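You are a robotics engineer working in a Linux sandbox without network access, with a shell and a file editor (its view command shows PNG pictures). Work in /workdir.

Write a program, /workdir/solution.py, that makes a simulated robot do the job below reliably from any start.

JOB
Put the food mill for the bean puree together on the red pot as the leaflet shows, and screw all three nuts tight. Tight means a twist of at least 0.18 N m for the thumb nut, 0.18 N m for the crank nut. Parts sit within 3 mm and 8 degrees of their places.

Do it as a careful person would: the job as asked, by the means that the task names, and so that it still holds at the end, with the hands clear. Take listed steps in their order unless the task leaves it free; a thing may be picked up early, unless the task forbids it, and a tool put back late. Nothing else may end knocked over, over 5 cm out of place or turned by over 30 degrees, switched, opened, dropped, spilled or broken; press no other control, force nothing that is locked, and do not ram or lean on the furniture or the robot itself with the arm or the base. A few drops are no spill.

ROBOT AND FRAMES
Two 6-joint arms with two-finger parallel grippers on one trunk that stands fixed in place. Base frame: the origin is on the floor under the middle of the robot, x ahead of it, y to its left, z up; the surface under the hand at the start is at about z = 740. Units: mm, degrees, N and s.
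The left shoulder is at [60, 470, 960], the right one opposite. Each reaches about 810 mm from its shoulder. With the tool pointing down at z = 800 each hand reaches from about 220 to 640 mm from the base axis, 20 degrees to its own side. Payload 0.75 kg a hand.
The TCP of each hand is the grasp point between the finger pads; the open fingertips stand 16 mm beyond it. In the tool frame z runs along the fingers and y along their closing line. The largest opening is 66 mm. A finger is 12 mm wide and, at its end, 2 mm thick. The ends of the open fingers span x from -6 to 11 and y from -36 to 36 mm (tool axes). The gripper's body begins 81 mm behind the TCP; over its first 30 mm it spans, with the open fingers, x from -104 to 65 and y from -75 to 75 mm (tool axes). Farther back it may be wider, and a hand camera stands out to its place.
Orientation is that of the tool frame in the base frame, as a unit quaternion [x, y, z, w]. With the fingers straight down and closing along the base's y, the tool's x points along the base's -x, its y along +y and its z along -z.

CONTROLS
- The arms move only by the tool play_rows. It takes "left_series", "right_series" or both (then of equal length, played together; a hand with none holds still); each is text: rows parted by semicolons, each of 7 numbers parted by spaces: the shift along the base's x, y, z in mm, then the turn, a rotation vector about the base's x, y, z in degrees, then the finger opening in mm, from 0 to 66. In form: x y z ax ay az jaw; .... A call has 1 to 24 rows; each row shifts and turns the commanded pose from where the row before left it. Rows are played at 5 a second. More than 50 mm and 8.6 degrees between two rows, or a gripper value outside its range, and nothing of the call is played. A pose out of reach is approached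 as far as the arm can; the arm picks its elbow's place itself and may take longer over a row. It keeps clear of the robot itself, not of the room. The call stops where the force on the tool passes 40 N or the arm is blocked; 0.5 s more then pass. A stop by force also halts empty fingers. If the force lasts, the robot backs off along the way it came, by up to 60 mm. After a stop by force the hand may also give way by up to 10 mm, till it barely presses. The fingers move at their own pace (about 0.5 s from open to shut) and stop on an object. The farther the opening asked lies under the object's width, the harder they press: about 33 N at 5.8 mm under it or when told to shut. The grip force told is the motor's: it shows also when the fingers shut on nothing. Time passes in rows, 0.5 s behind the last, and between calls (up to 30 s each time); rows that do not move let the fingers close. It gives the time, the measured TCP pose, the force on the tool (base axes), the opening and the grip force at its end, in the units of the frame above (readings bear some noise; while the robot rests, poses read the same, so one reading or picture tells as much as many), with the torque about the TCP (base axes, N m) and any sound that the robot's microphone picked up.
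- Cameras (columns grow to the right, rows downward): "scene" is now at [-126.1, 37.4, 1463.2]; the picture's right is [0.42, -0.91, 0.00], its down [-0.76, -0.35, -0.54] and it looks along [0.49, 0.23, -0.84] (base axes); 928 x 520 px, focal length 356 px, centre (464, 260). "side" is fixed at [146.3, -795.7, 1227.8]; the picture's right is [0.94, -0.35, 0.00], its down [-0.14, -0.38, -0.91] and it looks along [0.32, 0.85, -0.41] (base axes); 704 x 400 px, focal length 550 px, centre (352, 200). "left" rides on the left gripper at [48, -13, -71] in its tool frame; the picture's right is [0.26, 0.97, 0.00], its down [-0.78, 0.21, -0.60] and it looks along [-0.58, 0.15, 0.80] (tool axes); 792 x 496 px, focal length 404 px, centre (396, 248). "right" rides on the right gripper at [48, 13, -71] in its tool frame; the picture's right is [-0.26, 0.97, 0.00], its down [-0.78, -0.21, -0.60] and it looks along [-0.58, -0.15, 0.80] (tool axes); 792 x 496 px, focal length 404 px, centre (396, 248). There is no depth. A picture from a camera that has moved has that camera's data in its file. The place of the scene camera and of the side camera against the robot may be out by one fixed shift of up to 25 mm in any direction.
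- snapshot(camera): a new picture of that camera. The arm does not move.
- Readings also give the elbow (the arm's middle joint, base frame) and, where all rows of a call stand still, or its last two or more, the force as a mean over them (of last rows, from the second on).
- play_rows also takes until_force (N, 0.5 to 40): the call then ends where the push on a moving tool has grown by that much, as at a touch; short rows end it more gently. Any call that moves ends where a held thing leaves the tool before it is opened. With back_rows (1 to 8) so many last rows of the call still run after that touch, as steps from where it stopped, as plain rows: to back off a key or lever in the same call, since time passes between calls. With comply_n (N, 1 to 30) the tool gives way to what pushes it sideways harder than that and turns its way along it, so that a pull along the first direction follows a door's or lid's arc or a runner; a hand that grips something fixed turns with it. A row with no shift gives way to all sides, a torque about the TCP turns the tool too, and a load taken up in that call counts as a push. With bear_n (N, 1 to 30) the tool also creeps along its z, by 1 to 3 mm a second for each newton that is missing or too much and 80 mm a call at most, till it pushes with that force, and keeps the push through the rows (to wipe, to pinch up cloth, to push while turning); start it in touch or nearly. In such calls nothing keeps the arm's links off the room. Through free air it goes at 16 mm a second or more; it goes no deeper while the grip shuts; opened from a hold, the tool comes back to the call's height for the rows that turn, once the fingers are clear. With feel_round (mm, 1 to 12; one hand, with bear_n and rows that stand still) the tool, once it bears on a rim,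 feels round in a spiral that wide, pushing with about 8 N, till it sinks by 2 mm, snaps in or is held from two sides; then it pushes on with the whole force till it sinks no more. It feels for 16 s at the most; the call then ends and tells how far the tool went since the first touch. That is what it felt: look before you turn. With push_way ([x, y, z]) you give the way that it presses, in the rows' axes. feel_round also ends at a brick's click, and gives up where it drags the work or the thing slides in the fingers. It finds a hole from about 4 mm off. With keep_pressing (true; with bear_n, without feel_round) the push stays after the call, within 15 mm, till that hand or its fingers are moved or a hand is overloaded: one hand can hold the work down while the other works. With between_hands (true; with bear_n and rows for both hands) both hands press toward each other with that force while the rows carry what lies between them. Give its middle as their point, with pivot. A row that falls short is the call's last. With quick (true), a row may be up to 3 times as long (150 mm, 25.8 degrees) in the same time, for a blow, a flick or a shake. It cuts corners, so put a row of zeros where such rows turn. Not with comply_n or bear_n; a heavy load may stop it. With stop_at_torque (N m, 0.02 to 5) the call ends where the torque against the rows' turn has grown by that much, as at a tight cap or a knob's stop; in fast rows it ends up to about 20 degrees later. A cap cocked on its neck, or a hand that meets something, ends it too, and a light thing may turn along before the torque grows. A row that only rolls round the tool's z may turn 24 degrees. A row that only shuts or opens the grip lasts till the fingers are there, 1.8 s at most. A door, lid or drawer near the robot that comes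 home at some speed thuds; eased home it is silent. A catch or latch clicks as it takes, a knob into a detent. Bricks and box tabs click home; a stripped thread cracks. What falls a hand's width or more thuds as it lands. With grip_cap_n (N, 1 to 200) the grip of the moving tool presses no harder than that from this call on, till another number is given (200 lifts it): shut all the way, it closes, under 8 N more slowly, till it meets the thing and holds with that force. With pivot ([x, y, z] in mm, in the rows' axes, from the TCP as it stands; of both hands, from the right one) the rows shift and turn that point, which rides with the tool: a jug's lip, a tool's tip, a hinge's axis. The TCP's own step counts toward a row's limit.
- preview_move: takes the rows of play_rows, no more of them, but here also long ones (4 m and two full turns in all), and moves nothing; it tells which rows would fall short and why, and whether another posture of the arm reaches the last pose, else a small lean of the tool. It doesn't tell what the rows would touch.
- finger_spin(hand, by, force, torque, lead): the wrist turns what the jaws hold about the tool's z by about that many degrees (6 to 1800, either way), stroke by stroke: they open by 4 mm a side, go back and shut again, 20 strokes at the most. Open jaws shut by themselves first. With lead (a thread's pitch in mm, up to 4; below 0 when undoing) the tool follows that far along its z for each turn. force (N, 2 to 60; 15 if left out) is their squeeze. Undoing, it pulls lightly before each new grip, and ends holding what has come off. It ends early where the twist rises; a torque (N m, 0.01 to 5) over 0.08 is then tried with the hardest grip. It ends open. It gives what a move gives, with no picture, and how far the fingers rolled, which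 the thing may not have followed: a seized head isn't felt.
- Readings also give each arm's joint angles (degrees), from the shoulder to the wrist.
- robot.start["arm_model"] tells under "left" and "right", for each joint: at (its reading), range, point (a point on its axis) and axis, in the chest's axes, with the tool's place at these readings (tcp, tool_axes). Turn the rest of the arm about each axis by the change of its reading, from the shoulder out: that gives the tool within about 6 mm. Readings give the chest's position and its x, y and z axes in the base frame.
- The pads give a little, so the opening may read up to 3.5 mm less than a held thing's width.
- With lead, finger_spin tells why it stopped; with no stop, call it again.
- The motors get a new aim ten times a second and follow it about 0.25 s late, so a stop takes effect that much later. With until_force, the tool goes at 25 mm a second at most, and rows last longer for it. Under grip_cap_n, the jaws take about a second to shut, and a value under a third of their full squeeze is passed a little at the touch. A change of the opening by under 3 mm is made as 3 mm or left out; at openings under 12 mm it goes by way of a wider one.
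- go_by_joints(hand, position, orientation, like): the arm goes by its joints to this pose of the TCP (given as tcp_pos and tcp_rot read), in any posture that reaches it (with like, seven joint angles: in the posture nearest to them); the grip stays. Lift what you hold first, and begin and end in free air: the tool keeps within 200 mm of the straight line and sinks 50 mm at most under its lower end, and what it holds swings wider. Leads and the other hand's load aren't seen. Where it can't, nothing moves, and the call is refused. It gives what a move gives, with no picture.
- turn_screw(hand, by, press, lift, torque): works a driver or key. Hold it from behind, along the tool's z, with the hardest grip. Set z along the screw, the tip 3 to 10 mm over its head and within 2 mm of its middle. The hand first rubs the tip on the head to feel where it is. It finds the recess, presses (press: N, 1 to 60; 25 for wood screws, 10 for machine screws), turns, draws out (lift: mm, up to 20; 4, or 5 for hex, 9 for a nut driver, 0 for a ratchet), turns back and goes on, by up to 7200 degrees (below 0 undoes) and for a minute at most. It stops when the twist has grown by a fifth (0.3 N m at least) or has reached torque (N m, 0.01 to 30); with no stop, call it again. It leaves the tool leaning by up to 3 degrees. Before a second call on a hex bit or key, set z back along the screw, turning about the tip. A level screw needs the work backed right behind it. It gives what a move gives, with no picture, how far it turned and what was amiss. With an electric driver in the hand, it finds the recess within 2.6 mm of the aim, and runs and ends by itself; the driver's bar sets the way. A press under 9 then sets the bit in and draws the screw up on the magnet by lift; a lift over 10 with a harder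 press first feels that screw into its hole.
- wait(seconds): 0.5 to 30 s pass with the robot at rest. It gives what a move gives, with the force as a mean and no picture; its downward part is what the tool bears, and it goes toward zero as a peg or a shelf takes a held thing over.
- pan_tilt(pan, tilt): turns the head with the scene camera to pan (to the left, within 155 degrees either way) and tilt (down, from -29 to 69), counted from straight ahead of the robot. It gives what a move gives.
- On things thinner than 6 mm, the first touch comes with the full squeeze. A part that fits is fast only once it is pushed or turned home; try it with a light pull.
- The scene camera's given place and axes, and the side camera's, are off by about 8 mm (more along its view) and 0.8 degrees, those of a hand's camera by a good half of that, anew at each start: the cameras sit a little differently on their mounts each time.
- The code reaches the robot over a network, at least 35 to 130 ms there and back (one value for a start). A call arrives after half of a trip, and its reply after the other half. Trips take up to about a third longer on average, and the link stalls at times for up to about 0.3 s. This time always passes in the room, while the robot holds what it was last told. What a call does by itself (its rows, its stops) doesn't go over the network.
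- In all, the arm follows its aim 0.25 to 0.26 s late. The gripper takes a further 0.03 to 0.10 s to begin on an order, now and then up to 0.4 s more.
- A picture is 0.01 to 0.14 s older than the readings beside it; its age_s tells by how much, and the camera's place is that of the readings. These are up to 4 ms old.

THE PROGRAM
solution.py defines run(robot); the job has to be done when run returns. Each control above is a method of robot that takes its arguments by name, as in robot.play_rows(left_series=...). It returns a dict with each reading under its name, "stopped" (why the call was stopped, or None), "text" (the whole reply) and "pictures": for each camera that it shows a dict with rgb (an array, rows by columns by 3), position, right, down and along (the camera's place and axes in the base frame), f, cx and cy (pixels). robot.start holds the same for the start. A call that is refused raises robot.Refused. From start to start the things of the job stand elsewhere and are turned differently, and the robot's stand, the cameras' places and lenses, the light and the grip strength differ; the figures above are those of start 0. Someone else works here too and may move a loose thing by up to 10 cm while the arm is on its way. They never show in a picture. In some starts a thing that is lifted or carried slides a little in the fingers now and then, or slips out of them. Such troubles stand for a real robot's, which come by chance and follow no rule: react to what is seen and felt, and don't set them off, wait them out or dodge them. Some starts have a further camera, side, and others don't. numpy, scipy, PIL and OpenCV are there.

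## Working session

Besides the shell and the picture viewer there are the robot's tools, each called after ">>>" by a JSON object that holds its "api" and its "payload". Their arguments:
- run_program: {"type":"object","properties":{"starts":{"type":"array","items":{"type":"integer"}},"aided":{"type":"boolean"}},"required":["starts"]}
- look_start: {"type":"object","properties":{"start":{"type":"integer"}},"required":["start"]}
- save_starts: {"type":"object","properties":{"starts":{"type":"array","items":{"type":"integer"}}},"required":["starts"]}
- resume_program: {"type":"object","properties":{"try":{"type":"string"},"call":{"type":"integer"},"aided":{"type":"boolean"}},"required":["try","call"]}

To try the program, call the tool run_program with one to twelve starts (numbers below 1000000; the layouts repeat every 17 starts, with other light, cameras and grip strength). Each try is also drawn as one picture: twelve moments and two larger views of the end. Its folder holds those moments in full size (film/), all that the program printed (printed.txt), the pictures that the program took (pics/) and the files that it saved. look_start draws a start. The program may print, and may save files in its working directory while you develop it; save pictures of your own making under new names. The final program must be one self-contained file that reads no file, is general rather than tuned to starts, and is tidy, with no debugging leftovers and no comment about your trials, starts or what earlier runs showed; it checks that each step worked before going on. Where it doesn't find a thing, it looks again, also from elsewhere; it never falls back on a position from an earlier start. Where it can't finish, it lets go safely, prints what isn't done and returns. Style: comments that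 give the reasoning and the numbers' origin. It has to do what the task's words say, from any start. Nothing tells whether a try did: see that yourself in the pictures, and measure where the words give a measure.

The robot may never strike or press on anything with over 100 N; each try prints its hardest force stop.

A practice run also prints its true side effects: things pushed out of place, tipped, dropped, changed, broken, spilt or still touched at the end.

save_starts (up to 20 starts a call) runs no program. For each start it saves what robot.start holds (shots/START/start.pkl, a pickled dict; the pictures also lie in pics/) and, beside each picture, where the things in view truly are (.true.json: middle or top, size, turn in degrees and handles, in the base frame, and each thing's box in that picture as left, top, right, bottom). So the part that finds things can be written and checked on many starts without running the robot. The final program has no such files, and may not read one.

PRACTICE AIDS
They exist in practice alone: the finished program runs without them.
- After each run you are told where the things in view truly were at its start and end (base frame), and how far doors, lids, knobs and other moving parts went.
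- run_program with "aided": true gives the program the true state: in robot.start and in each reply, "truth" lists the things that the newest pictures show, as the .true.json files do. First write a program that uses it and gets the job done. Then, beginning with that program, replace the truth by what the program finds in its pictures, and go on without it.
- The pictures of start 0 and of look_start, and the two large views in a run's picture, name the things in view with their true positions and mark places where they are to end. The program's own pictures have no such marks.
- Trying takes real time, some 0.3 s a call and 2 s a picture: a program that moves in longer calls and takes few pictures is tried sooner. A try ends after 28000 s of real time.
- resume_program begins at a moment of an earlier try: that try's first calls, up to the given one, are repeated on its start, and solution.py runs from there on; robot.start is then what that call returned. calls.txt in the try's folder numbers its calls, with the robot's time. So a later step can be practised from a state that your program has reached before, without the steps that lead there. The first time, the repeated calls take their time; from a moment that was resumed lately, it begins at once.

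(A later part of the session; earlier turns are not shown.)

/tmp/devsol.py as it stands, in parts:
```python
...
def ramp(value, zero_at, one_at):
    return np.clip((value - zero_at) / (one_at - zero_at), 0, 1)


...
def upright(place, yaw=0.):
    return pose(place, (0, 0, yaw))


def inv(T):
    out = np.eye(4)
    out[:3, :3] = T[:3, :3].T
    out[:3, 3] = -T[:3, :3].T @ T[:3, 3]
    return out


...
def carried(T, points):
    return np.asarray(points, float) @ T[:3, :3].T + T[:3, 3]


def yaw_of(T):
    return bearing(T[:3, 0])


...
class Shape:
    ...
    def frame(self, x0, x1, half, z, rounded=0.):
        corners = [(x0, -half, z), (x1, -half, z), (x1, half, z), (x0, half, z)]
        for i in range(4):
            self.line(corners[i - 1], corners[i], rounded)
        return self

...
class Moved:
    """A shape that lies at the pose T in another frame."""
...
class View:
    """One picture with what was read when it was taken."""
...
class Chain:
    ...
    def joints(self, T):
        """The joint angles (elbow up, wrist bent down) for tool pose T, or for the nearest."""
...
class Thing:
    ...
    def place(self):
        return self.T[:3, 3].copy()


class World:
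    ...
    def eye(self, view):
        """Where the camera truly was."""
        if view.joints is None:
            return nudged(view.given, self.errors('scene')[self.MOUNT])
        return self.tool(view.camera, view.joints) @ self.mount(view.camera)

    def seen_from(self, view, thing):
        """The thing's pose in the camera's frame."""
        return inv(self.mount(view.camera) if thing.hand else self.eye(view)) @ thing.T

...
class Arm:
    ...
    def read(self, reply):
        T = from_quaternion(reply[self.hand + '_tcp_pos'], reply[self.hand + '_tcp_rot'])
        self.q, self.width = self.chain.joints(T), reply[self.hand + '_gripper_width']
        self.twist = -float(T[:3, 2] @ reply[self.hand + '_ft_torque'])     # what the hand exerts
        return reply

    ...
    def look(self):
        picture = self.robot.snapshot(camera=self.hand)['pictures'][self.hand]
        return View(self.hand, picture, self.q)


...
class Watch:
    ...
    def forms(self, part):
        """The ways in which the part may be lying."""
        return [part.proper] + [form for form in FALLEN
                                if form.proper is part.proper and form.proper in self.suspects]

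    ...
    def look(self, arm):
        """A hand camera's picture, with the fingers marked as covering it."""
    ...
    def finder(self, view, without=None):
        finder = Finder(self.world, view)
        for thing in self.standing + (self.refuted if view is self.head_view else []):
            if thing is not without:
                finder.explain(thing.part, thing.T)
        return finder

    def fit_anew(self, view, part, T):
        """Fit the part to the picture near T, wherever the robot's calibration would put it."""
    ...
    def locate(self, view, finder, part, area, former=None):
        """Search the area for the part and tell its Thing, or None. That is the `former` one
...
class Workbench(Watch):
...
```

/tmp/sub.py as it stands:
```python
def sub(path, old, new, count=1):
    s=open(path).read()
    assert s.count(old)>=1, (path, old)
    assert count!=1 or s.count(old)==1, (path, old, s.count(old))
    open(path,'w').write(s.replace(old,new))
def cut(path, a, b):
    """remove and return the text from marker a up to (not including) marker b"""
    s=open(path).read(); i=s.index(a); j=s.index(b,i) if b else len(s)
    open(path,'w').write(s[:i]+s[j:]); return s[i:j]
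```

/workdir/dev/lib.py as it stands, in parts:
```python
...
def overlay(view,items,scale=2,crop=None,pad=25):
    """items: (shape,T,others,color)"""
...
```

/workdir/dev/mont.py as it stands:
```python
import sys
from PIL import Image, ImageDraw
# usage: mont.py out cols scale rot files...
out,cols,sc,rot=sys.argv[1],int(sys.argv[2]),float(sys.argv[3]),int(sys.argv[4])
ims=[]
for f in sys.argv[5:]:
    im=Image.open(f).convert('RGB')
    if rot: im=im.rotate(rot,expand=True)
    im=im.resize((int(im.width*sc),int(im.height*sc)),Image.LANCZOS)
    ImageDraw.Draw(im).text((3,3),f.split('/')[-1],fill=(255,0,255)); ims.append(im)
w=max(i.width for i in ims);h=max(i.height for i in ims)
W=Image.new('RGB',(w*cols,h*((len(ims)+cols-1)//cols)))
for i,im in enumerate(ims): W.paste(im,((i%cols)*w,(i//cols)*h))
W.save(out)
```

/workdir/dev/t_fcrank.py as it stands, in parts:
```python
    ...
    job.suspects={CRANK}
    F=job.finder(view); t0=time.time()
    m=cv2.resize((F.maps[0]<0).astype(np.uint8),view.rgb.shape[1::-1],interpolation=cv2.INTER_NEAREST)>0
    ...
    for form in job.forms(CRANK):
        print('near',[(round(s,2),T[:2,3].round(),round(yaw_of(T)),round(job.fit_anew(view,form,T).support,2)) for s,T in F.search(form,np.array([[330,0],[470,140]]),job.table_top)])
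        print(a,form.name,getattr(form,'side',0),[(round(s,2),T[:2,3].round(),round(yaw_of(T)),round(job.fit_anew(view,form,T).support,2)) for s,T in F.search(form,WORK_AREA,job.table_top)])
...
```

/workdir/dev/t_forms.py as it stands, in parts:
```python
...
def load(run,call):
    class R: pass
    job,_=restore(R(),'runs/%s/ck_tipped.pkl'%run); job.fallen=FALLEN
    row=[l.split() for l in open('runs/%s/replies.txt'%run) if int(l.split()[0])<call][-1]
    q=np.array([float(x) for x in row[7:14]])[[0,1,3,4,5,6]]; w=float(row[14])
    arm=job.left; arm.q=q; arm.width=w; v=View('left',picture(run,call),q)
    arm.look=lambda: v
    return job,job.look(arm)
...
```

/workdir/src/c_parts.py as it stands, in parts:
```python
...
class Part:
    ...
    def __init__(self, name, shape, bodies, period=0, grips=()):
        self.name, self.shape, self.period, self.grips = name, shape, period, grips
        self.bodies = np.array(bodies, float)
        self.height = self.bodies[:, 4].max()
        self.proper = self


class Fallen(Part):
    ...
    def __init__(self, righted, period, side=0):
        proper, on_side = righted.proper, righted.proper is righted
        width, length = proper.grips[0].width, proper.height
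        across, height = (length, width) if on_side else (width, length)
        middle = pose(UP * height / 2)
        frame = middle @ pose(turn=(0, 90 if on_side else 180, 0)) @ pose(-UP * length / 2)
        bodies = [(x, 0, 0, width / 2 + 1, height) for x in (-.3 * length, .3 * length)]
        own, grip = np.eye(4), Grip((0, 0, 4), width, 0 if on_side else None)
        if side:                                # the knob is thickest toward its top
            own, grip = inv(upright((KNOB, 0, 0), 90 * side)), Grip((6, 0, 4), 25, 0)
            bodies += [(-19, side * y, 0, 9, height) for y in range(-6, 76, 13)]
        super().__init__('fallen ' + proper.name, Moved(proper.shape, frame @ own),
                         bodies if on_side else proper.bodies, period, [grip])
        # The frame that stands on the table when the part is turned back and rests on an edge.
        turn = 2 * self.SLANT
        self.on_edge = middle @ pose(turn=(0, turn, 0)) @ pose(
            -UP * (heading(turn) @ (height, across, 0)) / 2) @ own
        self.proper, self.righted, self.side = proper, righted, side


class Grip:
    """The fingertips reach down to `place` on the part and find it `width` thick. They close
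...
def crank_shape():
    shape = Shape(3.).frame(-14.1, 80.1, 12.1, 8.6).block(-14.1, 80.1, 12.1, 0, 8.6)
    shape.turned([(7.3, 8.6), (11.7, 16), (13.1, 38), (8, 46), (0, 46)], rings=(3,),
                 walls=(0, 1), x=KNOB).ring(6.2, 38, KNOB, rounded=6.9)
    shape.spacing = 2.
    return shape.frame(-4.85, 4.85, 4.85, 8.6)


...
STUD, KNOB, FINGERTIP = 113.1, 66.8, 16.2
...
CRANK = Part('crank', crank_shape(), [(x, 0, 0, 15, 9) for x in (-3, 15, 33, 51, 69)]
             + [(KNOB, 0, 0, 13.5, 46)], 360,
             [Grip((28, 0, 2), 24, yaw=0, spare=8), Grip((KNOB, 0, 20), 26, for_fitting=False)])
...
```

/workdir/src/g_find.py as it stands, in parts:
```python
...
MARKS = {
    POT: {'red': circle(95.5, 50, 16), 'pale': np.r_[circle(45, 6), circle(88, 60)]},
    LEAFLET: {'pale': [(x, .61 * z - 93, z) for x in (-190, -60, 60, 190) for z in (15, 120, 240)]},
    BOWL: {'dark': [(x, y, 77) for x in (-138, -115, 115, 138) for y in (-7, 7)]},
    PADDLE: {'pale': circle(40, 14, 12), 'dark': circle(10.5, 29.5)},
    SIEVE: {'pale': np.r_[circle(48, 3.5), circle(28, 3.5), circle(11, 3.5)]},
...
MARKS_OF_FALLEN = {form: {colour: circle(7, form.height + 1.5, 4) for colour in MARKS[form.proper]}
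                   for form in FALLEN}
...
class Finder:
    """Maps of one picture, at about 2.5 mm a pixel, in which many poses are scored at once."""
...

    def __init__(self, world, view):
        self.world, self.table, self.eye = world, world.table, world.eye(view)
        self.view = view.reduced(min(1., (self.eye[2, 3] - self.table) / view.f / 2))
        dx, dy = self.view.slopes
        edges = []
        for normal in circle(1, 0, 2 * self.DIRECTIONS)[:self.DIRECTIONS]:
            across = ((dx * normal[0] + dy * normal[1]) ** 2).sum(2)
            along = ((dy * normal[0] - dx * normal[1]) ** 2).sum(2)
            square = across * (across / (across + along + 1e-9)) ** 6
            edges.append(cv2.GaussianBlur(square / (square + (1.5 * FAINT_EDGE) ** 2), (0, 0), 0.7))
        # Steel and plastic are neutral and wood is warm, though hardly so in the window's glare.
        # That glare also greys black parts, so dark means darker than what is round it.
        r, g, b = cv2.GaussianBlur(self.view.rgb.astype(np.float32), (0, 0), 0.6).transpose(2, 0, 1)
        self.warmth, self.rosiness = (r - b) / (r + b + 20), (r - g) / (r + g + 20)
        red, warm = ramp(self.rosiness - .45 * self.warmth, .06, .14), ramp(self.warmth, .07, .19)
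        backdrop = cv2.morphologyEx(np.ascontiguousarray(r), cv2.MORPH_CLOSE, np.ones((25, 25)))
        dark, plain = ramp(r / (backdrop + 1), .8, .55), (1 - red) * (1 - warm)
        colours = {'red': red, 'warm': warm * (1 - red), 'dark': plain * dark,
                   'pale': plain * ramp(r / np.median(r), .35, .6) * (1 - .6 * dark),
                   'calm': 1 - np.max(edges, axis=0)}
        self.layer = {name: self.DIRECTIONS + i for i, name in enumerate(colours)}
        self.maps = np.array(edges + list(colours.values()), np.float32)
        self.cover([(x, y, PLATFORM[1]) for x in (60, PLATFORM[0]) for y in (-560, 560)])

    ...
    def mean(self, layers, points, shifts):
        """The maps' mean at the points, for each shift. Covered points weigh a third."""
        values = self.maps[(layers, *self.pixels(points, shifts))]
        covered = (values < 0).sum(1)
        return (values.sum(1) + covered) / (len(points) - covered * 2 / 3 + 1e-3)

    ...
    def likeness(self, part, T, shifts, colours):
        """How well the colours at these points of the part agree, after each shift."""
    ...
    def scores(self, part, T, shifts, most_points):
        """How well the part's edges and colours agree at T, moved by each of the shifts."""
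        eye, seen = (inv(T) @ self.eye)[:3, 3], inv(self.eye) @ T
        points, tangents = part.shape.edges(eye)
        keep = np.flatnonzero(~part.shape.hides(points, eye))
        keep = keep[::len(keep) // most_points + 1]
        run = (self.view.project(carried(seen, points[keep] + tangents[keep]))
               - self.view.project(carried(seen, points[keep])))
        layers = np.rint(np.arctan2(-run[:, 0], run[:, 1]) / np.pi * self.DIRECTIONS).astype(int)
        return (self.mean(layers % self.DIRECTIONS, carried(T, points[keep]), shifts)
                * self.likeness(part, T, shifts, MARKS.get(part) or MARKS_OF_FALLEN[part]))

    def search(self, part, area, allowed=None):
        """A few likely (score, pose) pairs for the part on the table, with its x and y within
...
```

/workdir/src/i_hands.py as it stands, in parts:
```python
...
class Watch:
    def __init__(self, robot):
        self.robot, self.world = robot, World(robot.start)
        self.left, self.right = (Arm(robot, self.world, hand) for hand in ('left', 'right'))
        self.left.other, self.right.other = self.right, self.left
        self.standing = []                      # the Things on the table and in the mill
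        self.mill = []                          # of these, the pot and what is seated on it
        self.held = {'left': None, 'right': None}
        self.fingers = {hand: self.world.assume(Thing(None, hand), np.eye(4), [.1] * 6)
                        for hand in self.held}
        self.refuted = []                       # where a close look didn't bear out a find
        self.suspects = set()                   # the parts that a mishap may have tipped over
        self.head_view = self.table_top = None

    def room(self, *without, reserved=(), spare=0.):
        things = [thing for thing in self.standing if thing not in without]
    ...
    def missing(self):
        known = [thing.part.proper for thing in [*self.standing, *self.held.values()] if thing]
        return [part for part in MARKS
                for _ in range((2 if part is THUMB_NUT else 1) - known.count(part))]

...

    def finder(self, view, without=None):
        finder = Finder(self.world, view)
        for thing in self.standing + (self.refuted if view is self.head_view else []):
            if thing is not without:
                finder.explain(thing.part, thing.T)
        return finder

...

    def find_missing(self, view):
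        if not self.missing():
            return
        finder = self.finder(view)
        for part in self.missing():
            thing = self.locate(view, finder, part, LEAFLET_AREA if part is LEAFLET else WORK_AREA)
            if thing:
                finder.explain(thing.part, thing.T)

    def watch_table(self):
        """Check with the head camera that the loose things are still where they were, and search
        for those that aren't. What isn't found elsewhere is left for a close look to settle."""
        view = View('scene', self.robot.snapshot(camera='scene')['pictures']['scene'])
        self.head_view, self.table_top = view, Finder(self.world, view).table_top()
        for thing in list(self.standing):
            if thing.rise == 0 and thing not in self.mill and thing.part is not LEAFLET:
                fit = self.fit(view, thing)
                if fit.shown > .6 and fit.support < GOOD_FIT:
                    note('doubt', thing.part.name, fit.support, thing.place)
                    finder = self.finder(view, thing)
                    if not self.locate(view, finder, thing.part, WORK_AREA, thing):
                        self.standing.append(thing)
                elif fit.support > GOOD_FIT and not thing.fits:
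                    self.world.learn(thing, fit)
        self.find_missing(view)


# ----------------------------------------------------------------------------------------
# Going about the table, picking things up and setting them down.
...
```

View /tmp/fs.png

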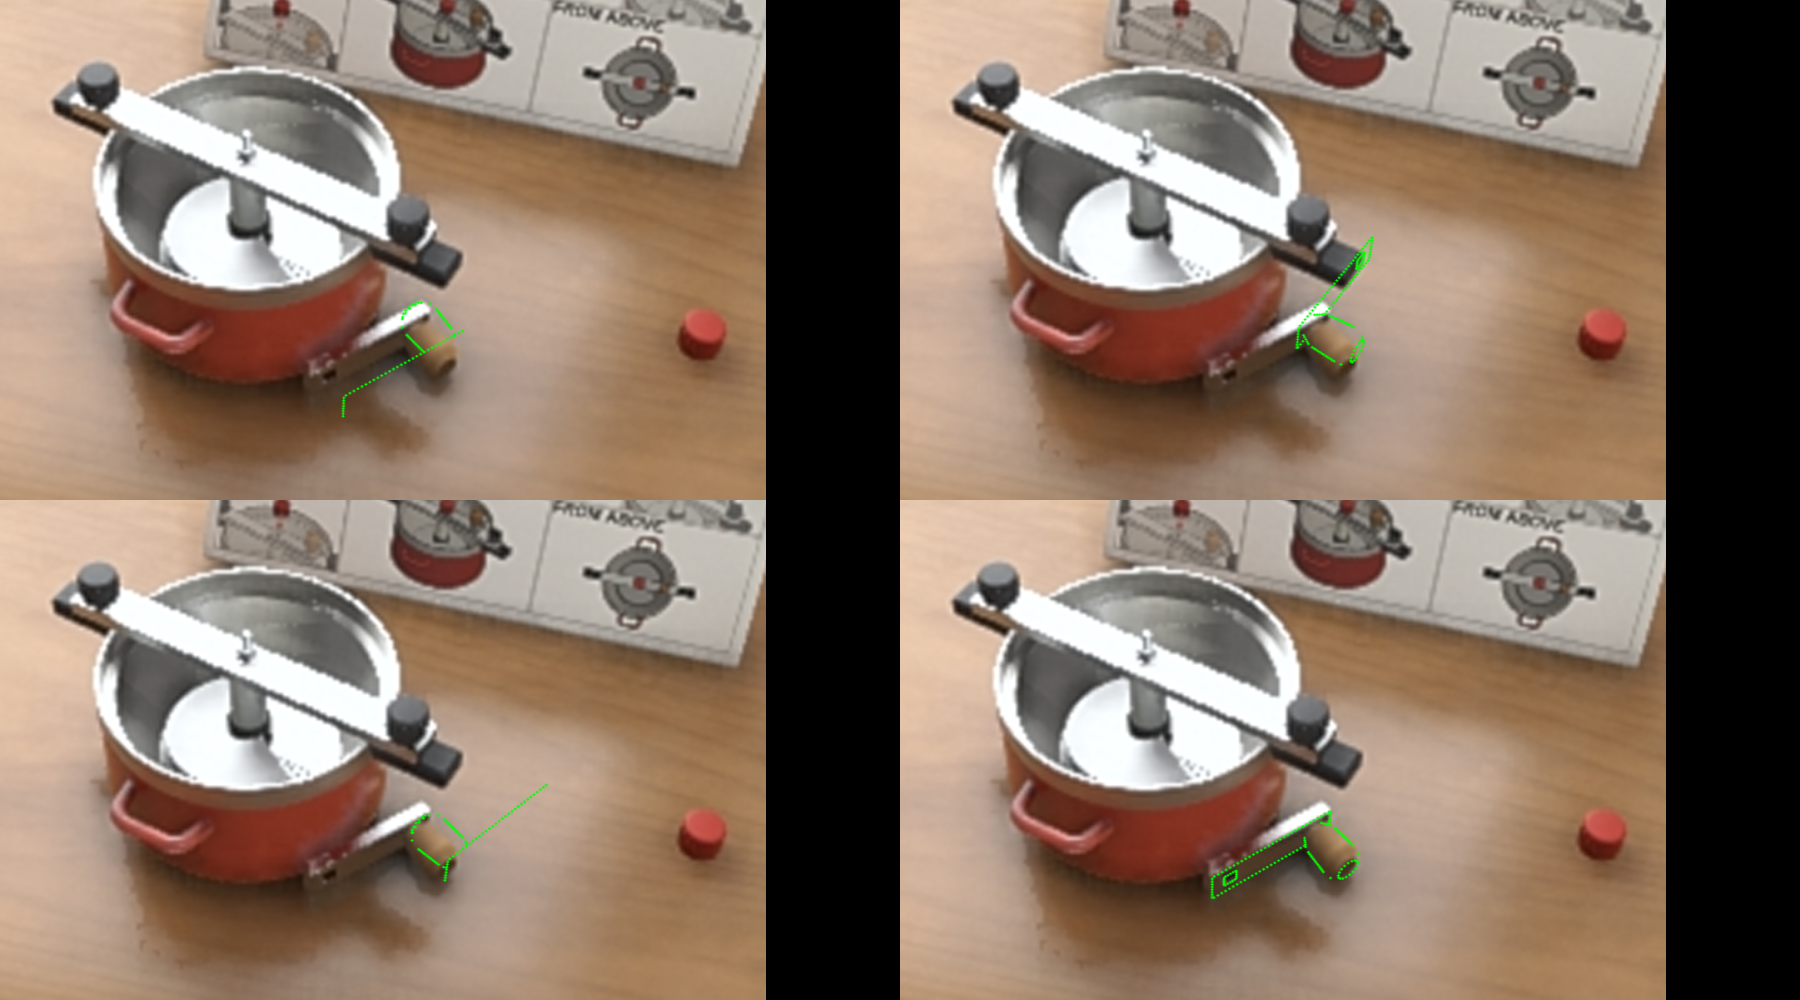

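```bash
cd /workdir && cat src/b_shapes.py; ls runs/036_start85/pics/*.png | xargs -n1 basename | sort -n | awk -F_ '$1>630 && $1<680 || $1>1120 && $1<1200' | tr '\n' ' '
```

```text
# ----------------------------------------------------------------------------------------
# Models of the parts: their visible edges, and the surfaces that hide edges.
# ----------------------------------------------------------------------------------------

class Shape:
    """A part in its own frame: z up from its underside, on its axis or main hole."""

    def __init__(self, spacing):
        self.spacing = spacing                  # mm between the sampled edge points
        self.points, self.tangents, self.radii = np.zeros((0, 3)), np.zeros((0, 3)), np.zeros(0)
        self.walls, self.cones, self.blocks = [], [], []

    def curve(self, points, rounded=0.):
        """A sharp edge along the points, or the axis of a tube or fillet of radius `rounded`."""
        points = np.asarray(points, float)
        for side in ((1, -1) if rounded else (0,)):
            self.points = np.vstack([self.points, (points[1:] + points[:-1]) / 2])
            self.tangents = np.vstack([self.tangents, np.diff(points, axis=0)])
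            self.radii = np.r_[self.radii, np.full(len(points) - 1, side * rounded)]
        return self

    def steps(self, length, least=2):
        return max(least, int(round(length / self.spacing))) + 1

    def line(self, a, b, rounded=0.):
        return self.curve(np.linspace(a, b, self.steps(round(norm(np.subtract(a, b))))), rounded)

    def ring(self, radius, z, x=0., rounded=0.):
        angle = np.linspace(0, 2 * np.pi, self.steps(6.3 * round(radius), 14))
        radius = radius / np.cos(angle[1] / 2)  # the chords' middles then lie on the circle
        return self.curve(np.c_[x + radius * np.cos(angle), radius * np.sin(angle), z + 0 * angle],
                          rounded)

    def frame(self, x0, x1, half, z, rounded=0.):
        corners = [(x0, -half, z), (x1, -half, z), (x1, half, z), (x0, half, z)]
        for i in range(4):
            self.line(corners[i - 1], corners[i], rounded)
        return self

    def turned(self, profile, rings=(), walls=(), x=0.):
        """A surface of revolution through the (radius, z) points of `profile`. Of these,
        `rings` make a circular edge, and the stretches that start at `walls` an outline."""
        for i, (a, b) in enumerate(zip(profile, profile[1:])):
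            self.cones.append((x, *a, *b))
            if i in walls:
                self.walls.append(self.cones[-1])
        for i in rings:
            self.ring(*profile[i], x)
        return self

    def block(self, x0, x1, half, z0, z1):
        self.blocks.append(np.array([[x0, -half, z0], [x1, half, z1]], float))
        return self

    def edges(self, eye):
        """Points and directions of all edges and of the outlines as seen from `eye`."""
        aside = np.cross(self.tangents, eye - self.points)
        aside *= (self.radii / (np.linalg.norm(aside, axis=1) + 1e-9))[:, None]
        points, tangents = [self.points + aside], [self.tangents]
        for x, r0, z0, r1, z1 in self.walls:
            slope = (r1 - r0) / (z1 - z0)
            offset = eye[:2] - (x, 0)
            cosine = (r0 + slope * (eye[2] - z0)) / max(norm(offset), 1e-6)
            if abs(cosine) >= 1:
                continue
            share = np.linspace(0.1, 0.9, self.steps(round(abs(z1 - z0)), 4))[:, None]
            for side in (1, -1):
                out = heading(bearing(offset) + side * np.arccos(cosine) / RAD)
                a, b = r0 * out + (x, 0, z0), r1 * out + (x, 0, z1)
                points.append(a + share * (b - a))
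                tangents.append(0 * share + (b - a))
        tangents = np.vstack(tangents)
        return np.vstack(points), tangents / np.linalg.norm(tangents, axis=1)[:, None]

    def hides(self, points, eye):
        """Which of the points (in this frame) lie behind one of the surfaces."""
        ray = eye - points
        length = np.linalg.norm(ray, axis=1)
        start = 0.8 / length                    # a surface doesn't hide its own edge
        hidden = np.zeros(len(points), bool)
        with np.errstate(divide='ignore', invalid='ignore'):
            for x, r0, z0, r1, z1 in self.cones:
                p = points[:, :2] - (x, 0)
                if abs(z1 - z0) < 1e-6:
                    t = (z0 - points[:, 2]) / ray[:, 2]
                    r = np.linalg.norm(p + t[:, None] * ray[:, :2], axis=1)
                    hidden |= (t > start) & (t < 1) & (r > min(r0, r1)) & (r < max(r0, r1))
                    continue
                slope = (r1 - r0) / (z1 - z0)
                r, dr = r0 + slope * (points[:, 2] - z0), slope * ray[:, 2]
                a = (ray[:, :2] ** 2).sum(1) - dr ** 2
                b = (p * ray[:, :2]).sum(1) - r * dr
                root = np.sqrt(b * b - a * ((p ** 2).sum(1) - r ** 2))
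                for t in ((root - b) / a, (-root - b) / a):
                    z = points[:, 2] + t * ray[:, 2]
                    hidden |= (t > start) & (t < 1) & (z > min(z0, z1)) & (z < max(z0, z1))
            for box in self.blocks:
                t = (box[:, None] - points) / ray
                enter, leave = t.min(0).max(1), t.max(0).min(1)
                hidden |= (leave > np.maximum(enter, 0) + start) & (enter < 1)
        return hidden


class Moved:
    """A shape that lies at the pose T in another frame."""

    def __init__(self, shape, T):
        self.shape, self.T, self.back = shape, T, inv(T)

    def edges(self, eye):
        points, tangents = self.shape.edges(carried(self.back, eye))
        return carried(self.T, points), tangents @ self.T[:3, :3].T

    def hides(self, points, eye):
        return self.shape.hides(carried(self.back, points), carried(self.back, eye))
632_scene.png 634_left.png 637_left.png 641_left.png 654_scene.png 656_left.png 658_left.png 660_scene.png 662_left.png 665_left.png 668_left.png 674_scene.png 676_left.png 679_left.png 1123_scene.png 1125_left.png 1127_left.png 1129_scene.png 1132_left.png 1135_left.png 1138_left.png 1143_left.png 1146_left.png 1152_scene.png 1154_left.png 1157_left.png 1160_left.png 1164_left.png 1166_left.png 1168_left.png 1172_left.png 1176_left.png 1180_right.png 1191_scene.png 1193_left.png 1195_left.png 1198_left.png 
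```

```bash
cd /workdir/runs/036_start85/pics && python /workdir/dev/mont.py /tmp/m.png 3 0.7 0 656_left.png 658_left.png 662_left.png 1125_left.png 1127_left.png 1132_left.png 1135_left.png 1154_left.png 1180_right.png
```

```text
(no output)
```

View /tmp/m.png

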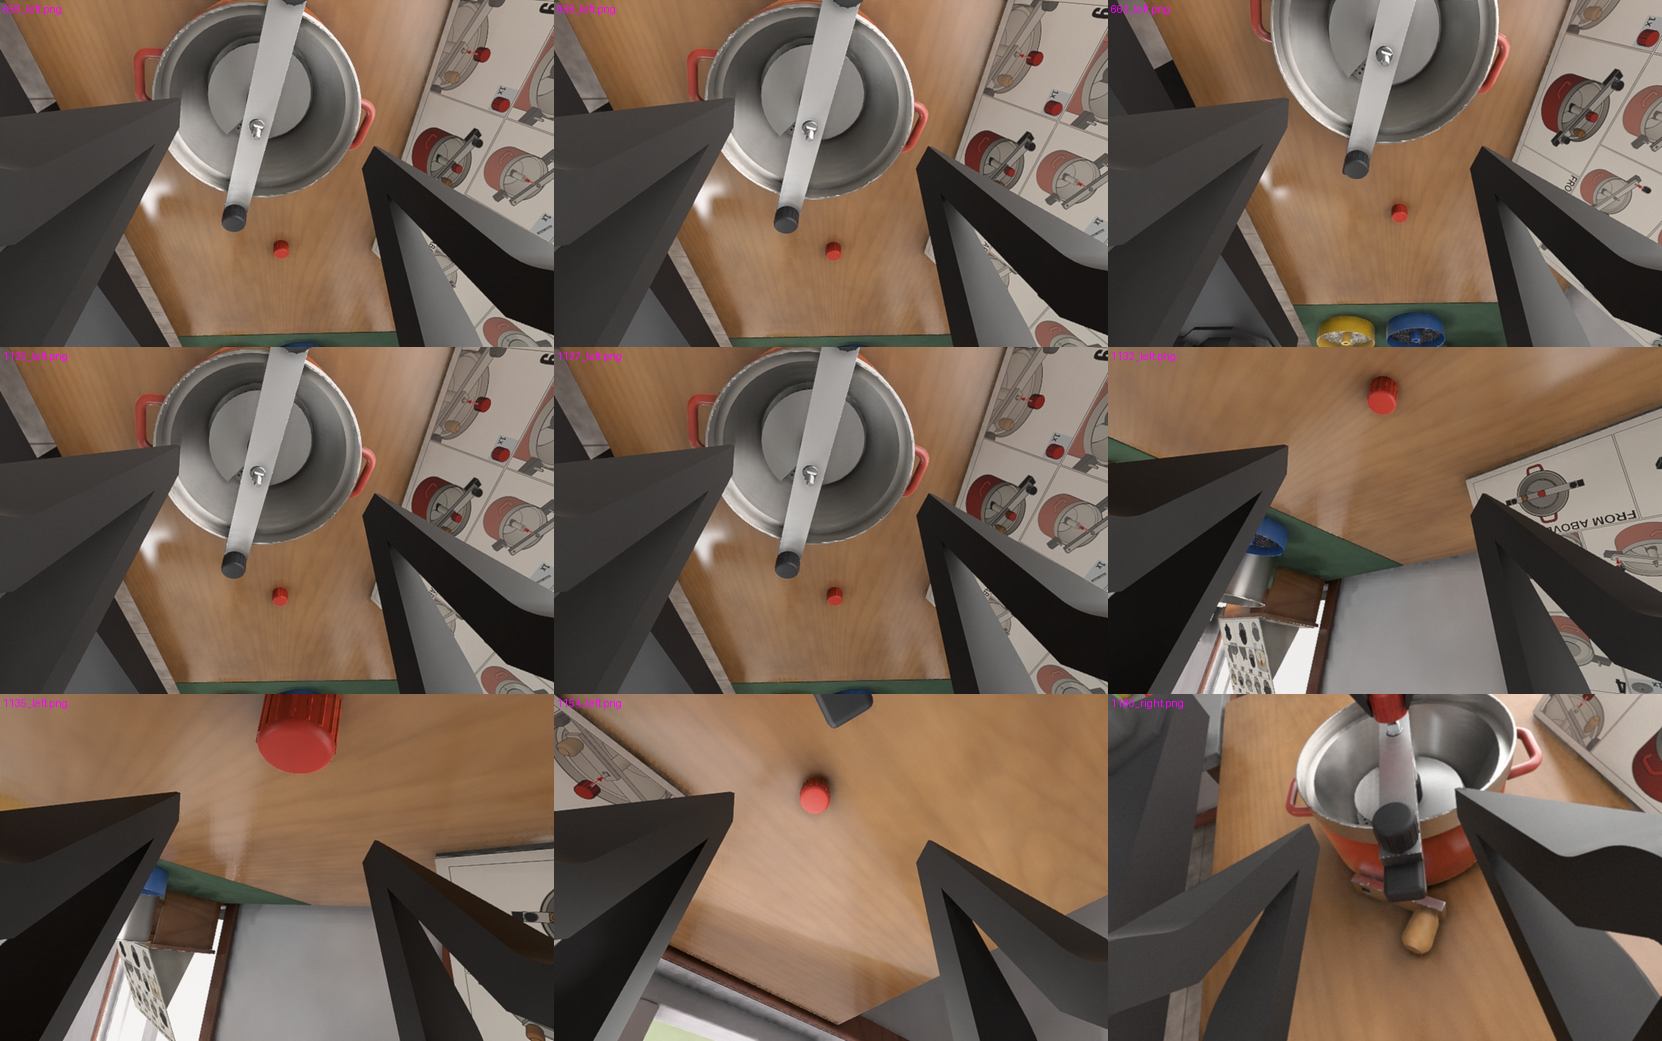

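```bash
cd /workdir && python - <<'EOF'
exec(open('/tmp/sub.py').read())
sub('src/c_parts.py','''        own, grip = np.eye(4), Grip((0, 0, 4), width, 0 if on_side else None)
        if side:                                # the knob is thickest toward its top
            own, grip = inv(upright((KNOB, 0, 0), 90 * side)), Grip((6, 0, 4), 25, 0)
            bodies += [(-19, side * y, 0, 9, height) for y in range(-6, 76, 13)]
        super().__init__('fallen ' + proper.name, Moved(proper.shape, frame @ own),
''','''        shape, own, grip = proper.shape, np.eye(4), Grip((0, 0, 4), width, 0 if on_side else None)
        if side:                                # the arm's underside shows too
            shape = crank_shape().frame(-14.1, 80.1, 12.1, 0)
            own, grip = inv(upright((KNOB, 0, 0), 90 * side)), Grip((6, 0, 4), 25, 0)
            bodies += [(-19, side * y, 0, 9, height) for y in range(-6, 76, 13)]
        super().__init__('fallen ' + proper.name, Moved(shape, frame @ own),
''')
EOF
python dev/t_fcrank2.py 036_start85 654; python - <<'EOF'
exec(open('/workdir/dev/sim.py').read())
import time
def note(*a): print('   ',*[np.round(x,2) if isinstance(x,(float,np.floating,np.ndarray)) else x for x in a])
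def trace(*a): pass
def pic(f):
    p=json.load(open(f[:-4]+'.json')); p['rgb']=cv2.imread(f)[...,::-1].copy(); return p
class R:
    def snapshot(s,camera): return {'pictures':{camera:s.p}}
r=R(); r.start=pickle.load(open('/workdir/shots/85/start.pkl','rb')); job=Workbench(r)
r.p=pic('/workdir/runs/036_start85/pics/1180_right.png'); arm=job.right
arm.q=arm.chain.joints(View('x',r.p).given@inv(job.world.mounts[arm.hand])); arm.width=50.
view=job.look(arm); job.suspects={CRANK}
F=job.finder(view); area=np.array([[270,-50],[520,200]])
for form in job.forms(CRANK): print(form.name,getattr(form,'side',0),[(round(s,2),T[:2,3].round(),round(yaw_of(T)),round(job.fit_anew(view,form,T).support,2)) for s,T in F.search(form,area)])
t=job.locate(view,F,CRANK,area); print(t and (t.part.name,t.part.side))
if t: cv2.imwrite('/tmp/m.png',overlay(view,[(t.part.shape,job.world.seen_from(view,t))]))
EOF
```

```text
    found pot 180 worth 0.16 [438.37 204.94 741.26] 71.1 None
    found leaflet 360 worth 0.33 [722.65  84.87 740.68] -92.51 None
[396.29  67.89 753.  ] [356.49 138.69 764.  ] [417.39  74.16 764.  ]
1 43 [403.4   70.15 743.48] 17.120573452075572 sup 0.3743659993950283 1.0 score [0.01] calm [0.56] [('pale', array([0.2])), ('warm', array([0.2]))]
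1 -137 [403.    66.52 742.24] -124.7780928363176 sup 0.2601761620231041 1.0 score [0.05] calm [0.68] [('pale', array([0.59])), ('warm', array([0.5]))]
-1 43 [398.58  59.45 741.16] 49.554633615054804 sup 0.1916204095287821 1.0 score [0.06] calm [0.77] [('pale', array([0.72])), ('warm', array([0.55]))]
-1 -137 [398.47  70.7  740.68] -133.01078168956982 sup 0.601570491426654 1.0 score [0.18] calm [0.6] [('pale', array([0.48])), ('warm', array([0.89]))]
crank 0 [(0.24, array([456., 200.]), -96, 0.33), (0.14, array([424., 124.]), -102, 0.34), (0.13, array([434., 104.]), -120, 0.33)]
fallen crank 1 [(0.29, array([458., 150.]), -18, 0.55), (0.26, array([438.,  85.]), -18, 0.39), (0.17, array([362., 186.]), -72, 0.24)]
fallen crank -1 [(0.29, array([458., 152.]), -18, 0.4), (0.25, array([374., 180.]), 162, 0.33), (0.22, array([400.,  72.]), 168, 0.33)]
    found fallen crank 360 worth 0.16 [465.27 147.56 740.17] -15.53 None
('fallen crank', -1)
```

```bash
cd /workdir && sed -n 1,60p src/d_vision.py; python - <<'EOF'
import cv2,numpy as np,glob,os
out=[]
for run,a,b in (('036_start85',632,654),('036_start85',339,360),('036_start89',None,None),('036_start90',None,None)):
    fs=sorted(glob.glob('runs/%s/pics/*_scene.png'%run),key=lambda f:int(os.path.basename(f).split('_')[0]))
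    if a is None: A,B=fs[5],fs[6]
    else: A,B=['runs/%s/pics/%d_scene.png'%(run,x) for x in (a,b)]
    A,B=[cv2.GaussianBlur(cv2.imread(f).astype(np.float32),(0,0),.8) for f in (A,B)]
    d=np.abs(A-B).max(2); print(run,np.percentile(d,[50,90,99]),(B.mean()/A.mean()))
    out.append(np.clip(d*8,0,255).astype(np.uint8))
cv2.imwrite('/tmp/m.png',np.vstack([np.hstack(out[:2]),np.hstack(out[2:])]))
EOF
```

```text
# ----------------------------------------------------------------------------------------
# Pictures, and fitting a model's edges to them.
# ----------------------------------------------------------------------------------------

class View:
    """One picture with what was read when it was taken."""

    def __init__(self, camera, picture, joints=None):
        self.camera, self.joints = camera, joints
        self.rgb = np.asarray(picture['rgb'])
        self.f = float(picture['f'])
        self.centre = np.array([picture['cx'], picture['cy']], float) - 0.5
        self.given = np.eye(4)
        u, _, vt = np.linalg.svd(np.array([picture['right'], picture['down'], picture['along']]).T)
        self.given[:3, :3], self.given[:3, 3] = u @ vt, picture['position']
        self.blocked = np.zeros(self.rgb.shape[:2], np.uint8)
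        self.find_slopes()

    def find_slopes(self):
        # On a log scale an edge is about as strong in shadow as in sunlight.
        soft = cv2.GaussianBlur(self.rgb.astype(np.float32), (0, 0), 0.9)
        level = np.log(soft + 0.35 * soft.mean() + 10)
        self.slopes = [cv2.Scharr(level, -1, 1, 0) / 32, cv2.Scharr(level, -1, 0, 1) / 32]

    def reduced(self, scale):
        """A copy with `scale` times as many pixels each way."""
        view = copy.copy(self)
        view.rgb, view.blocked = (cv2.resize(layer, None, fx=scale, fy=scale,
                                             interpolation=cv2.INTER_AREA)
                                  for layer in (self.rgb, self.blocked))
        view.f, view.centre = self.f * scale, (self.centre + 0.5) * scale - 0.5
        view.find_slopes()
        return view

    def project(self, points):
        return points[..., :2] / np.maximum(points[..., 2:], 1.) * self.f + self.centre

    def block(self, points, margin):
        """Mark the convex hull of these points (camera frame) as covered."""
        hull = cv2.convexHull(np.clip(self.project(points), -2e4, 2e4).astype(np.int32))
        cv2.fillConvexPoly(self.blocked, hull, 1)
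        cv2.polylines(self.blocked, [hull], True, 1, 2 * margin + 1)

    def is_open(self, pixels):
        """Which of the pixels lie in the picture and aren't covered."""
        height, width = self.blocked.shape
        u, v = np.rint(pixels[..., 0]).astype(int), np.rint(pixels[..., 1]).astype(int)
        inside = (u >= 2) & (v >= 2) & (u < width - 2) & (v < height - 2)
        return inside & (self.blocked[v * inside, u * inside] == 0)

    def edge_strength(self, pixels, normals):
        """The colour slope across the lines with these normals; 0 for edges that run otherwise."""
        grid = pixels.astype(np.float32)
        dx, dy = (cv2.remap(s, grid, None, cv2.INTER_LINEAR) for s in self.slopes)
        nx, ny = normals[:, 0, None, None], normals[:, 1, None, None]
        across, along = ((dx * nx + dy * ny) ** 2).sum(2), ((dy * nx - dx * ny) ** 2).sum(2)
        return np.sqrt(across) * (across / (across + along + 1e-9)) ** 3

036_start85 [ 0.64466858  1.41732101 30.5556319 ] 0.99954945
036_start85 [ 0.63322067  1.35788803 22.48262642] 1.0002034
036_start89 [ 0.94765854  2.08602333 35.01315941] 1.0017852
036_start90 [ 1.19921875  3.07001343 91.24711853] 1.0027654
```

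View /tmp/m.png

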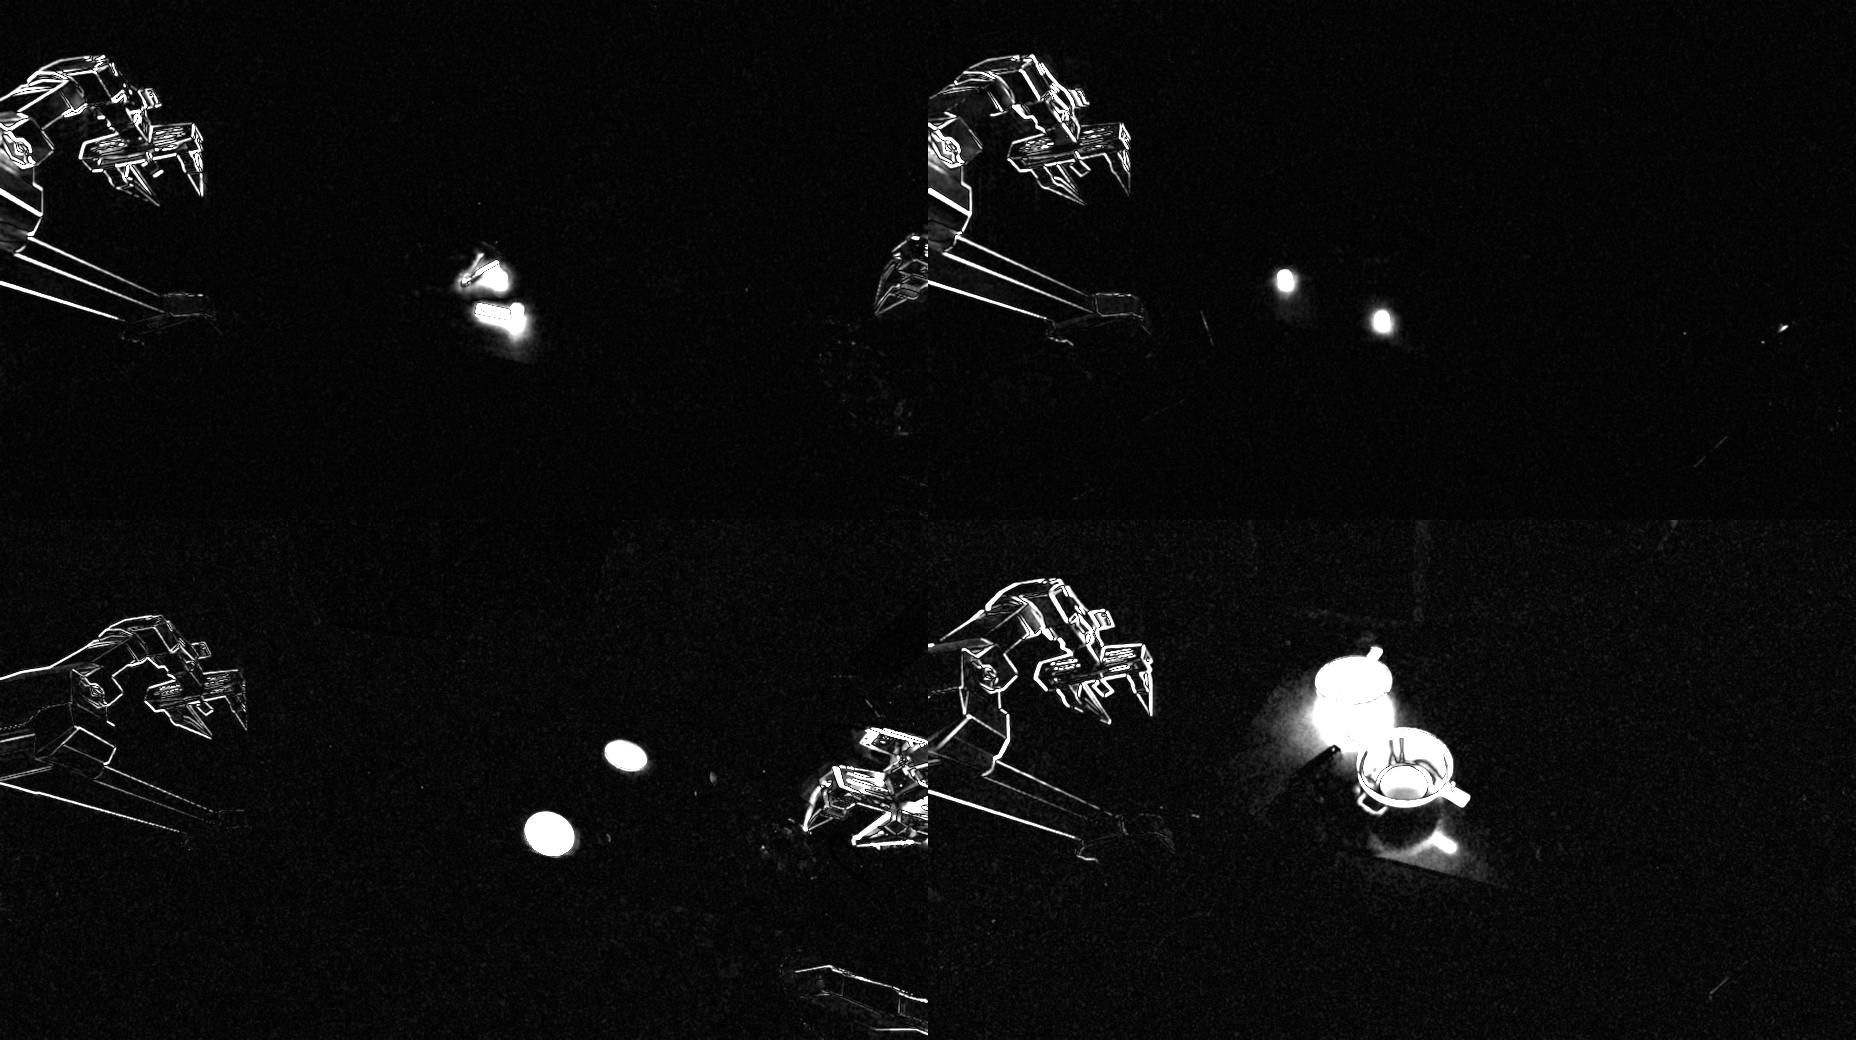

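```bash
cd /workdir && python - <<'EOF'
exec(open('/tmp/sub.py').read())
sub('src/g_find.py','''    def __init__(self, world, view):
        self.world, self.table, self.eye = world, world.table, world.eye(view)
''','''    def __init__(self, world, view, before=None):
        """`before` is an earlier picture from the same place."""
        self.world, self.table, self.eye = world, world.table, world.eye(view)
''')
sub('src/g_find.py','''        colours = {'red': red, 'warm': warm * (1 - red), 'dark': plain * dark,
                   'pale': plain * ramp(r / np.median(r), .35, .6) * (1 - .6 * dark),
                   'calm': 1 - np.max(edges, axis=0)}
''','''        change = cv2.GaussianBlur(view.rgb.astype(np.float32) - (before or view).rgb, (0, 0), 0.8)
        colours = {'red': red, 'warm': warm * (1 - red), 'dark': plain * dark,
                   'pale': plain * ramp(r / np.median(r), .35, .6) * (1 - .6 * dark),
                   'calm': 1 - np.max(edges, axis=0),
                   'new': ramp(cv2.resize(abs(change).max(2), r.shape[::-1]), 8, 20)}   # grain: 3
''')
sub('src/g_find.py','''        """How well the part's edges and colours agree at T, moved by each of the shifts."""
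''','''        """How well the part's edges and colours agree at T, moved by each of the shifts. A lost
        part may be half hidden, so it counts up to fourfold where the picture has changed."""
''')
sub('src/g_find.py','''        return (self.mean(layers % self.DIRECTIONS, carried(T, points[keep]), shifts)
                * self.likeness(part, T, shifts, MARKS.get(part) or MARKS_OF_FALLEN[part]))
''','''        marks = MARKS.get(part) or MARKS_OF_FALLEN[part]
        new = self.mean(self.layer['new'], carried(T, np.vstack(list(marks.values()))), shifts)
        return (self.mean(layers % self.DIRECTIONS, carried(T, points[keep]), shifts)
                * self.likeness(part, T, shifts, marks) * (1 + 3 * new))
''')
sub('src/i_hands.py','''        self.head_view = self.table_top = None
''','''        self.head_view = self.table_top = None
        self.complete_view = None               # the last head picture with no part missing
''')
sub('src/i_hands.py','''    def finder(self, view, without=None):
        finder = Finder(self.world, view)
''','''    def finder(self, view, without=None, before=None):
        finder = Finder(self.world, view, before)
''')
sub('src/i_hands.py','''    def find_missing(self, view):
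        if not self.missing():
            return
        finder = self.finder(view)
''','''    def find_missing(self, view, before=None):
        if not self.missing():
            return
        finder = self.finder(view, before=before)
''')
sub('src/i_hands.py','''        self.find_missing(view)


''','''        self.find_missing(view, self.complete_view)
        if not self.missing():
            self.complete_view = view


''')
s=open('dev/t_fcrank.py').read()
s=s.replace("    F=job.finder(view); t0","    F=job.finder(view,before=View('scene',pic('/workdir/runs/%s/pics/632_scene.png'%run))); t0").replace("        print('near'","        0 and print('near'")
open('dev/t_fcrank.py','w').write(s)
EOF
python dev/t_fcrank.py 036_start85 654
```

```text
    found pot 180 worth 0.16 [438.37 204.94 741.26] 71.1 None
    found leaflet 360 worth 0.33 [722.65  84.87 740.68] -92.51 None
654 crank 0 [(0.49, array([400., 120.]), -114, 0.32), (0.37, array([416.,  16.]), 138, 0.24), (0.33, array([308.,  40.]), 18, 0.26)]
654 fallen crank 1 [(0.45, array([375.,  64.]), 84, 0.3), (0.3, array([297.,  30.]), -90, 0.14), (0.23, array([248., 702.]), -84, 0.41)]
654 fallen crank -1 [(0.57, array([392.,  64.]), -144, 0.6), (0.33, array([300.,  72.]), 84, 0.27), (0.26, array([608., 694.]), -90, 0.3)]
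    found fallen crank 360 worth 0.34 [397.72  70.48 740.67] -133.67 None
28.7s ('fallen crank', -1)
```

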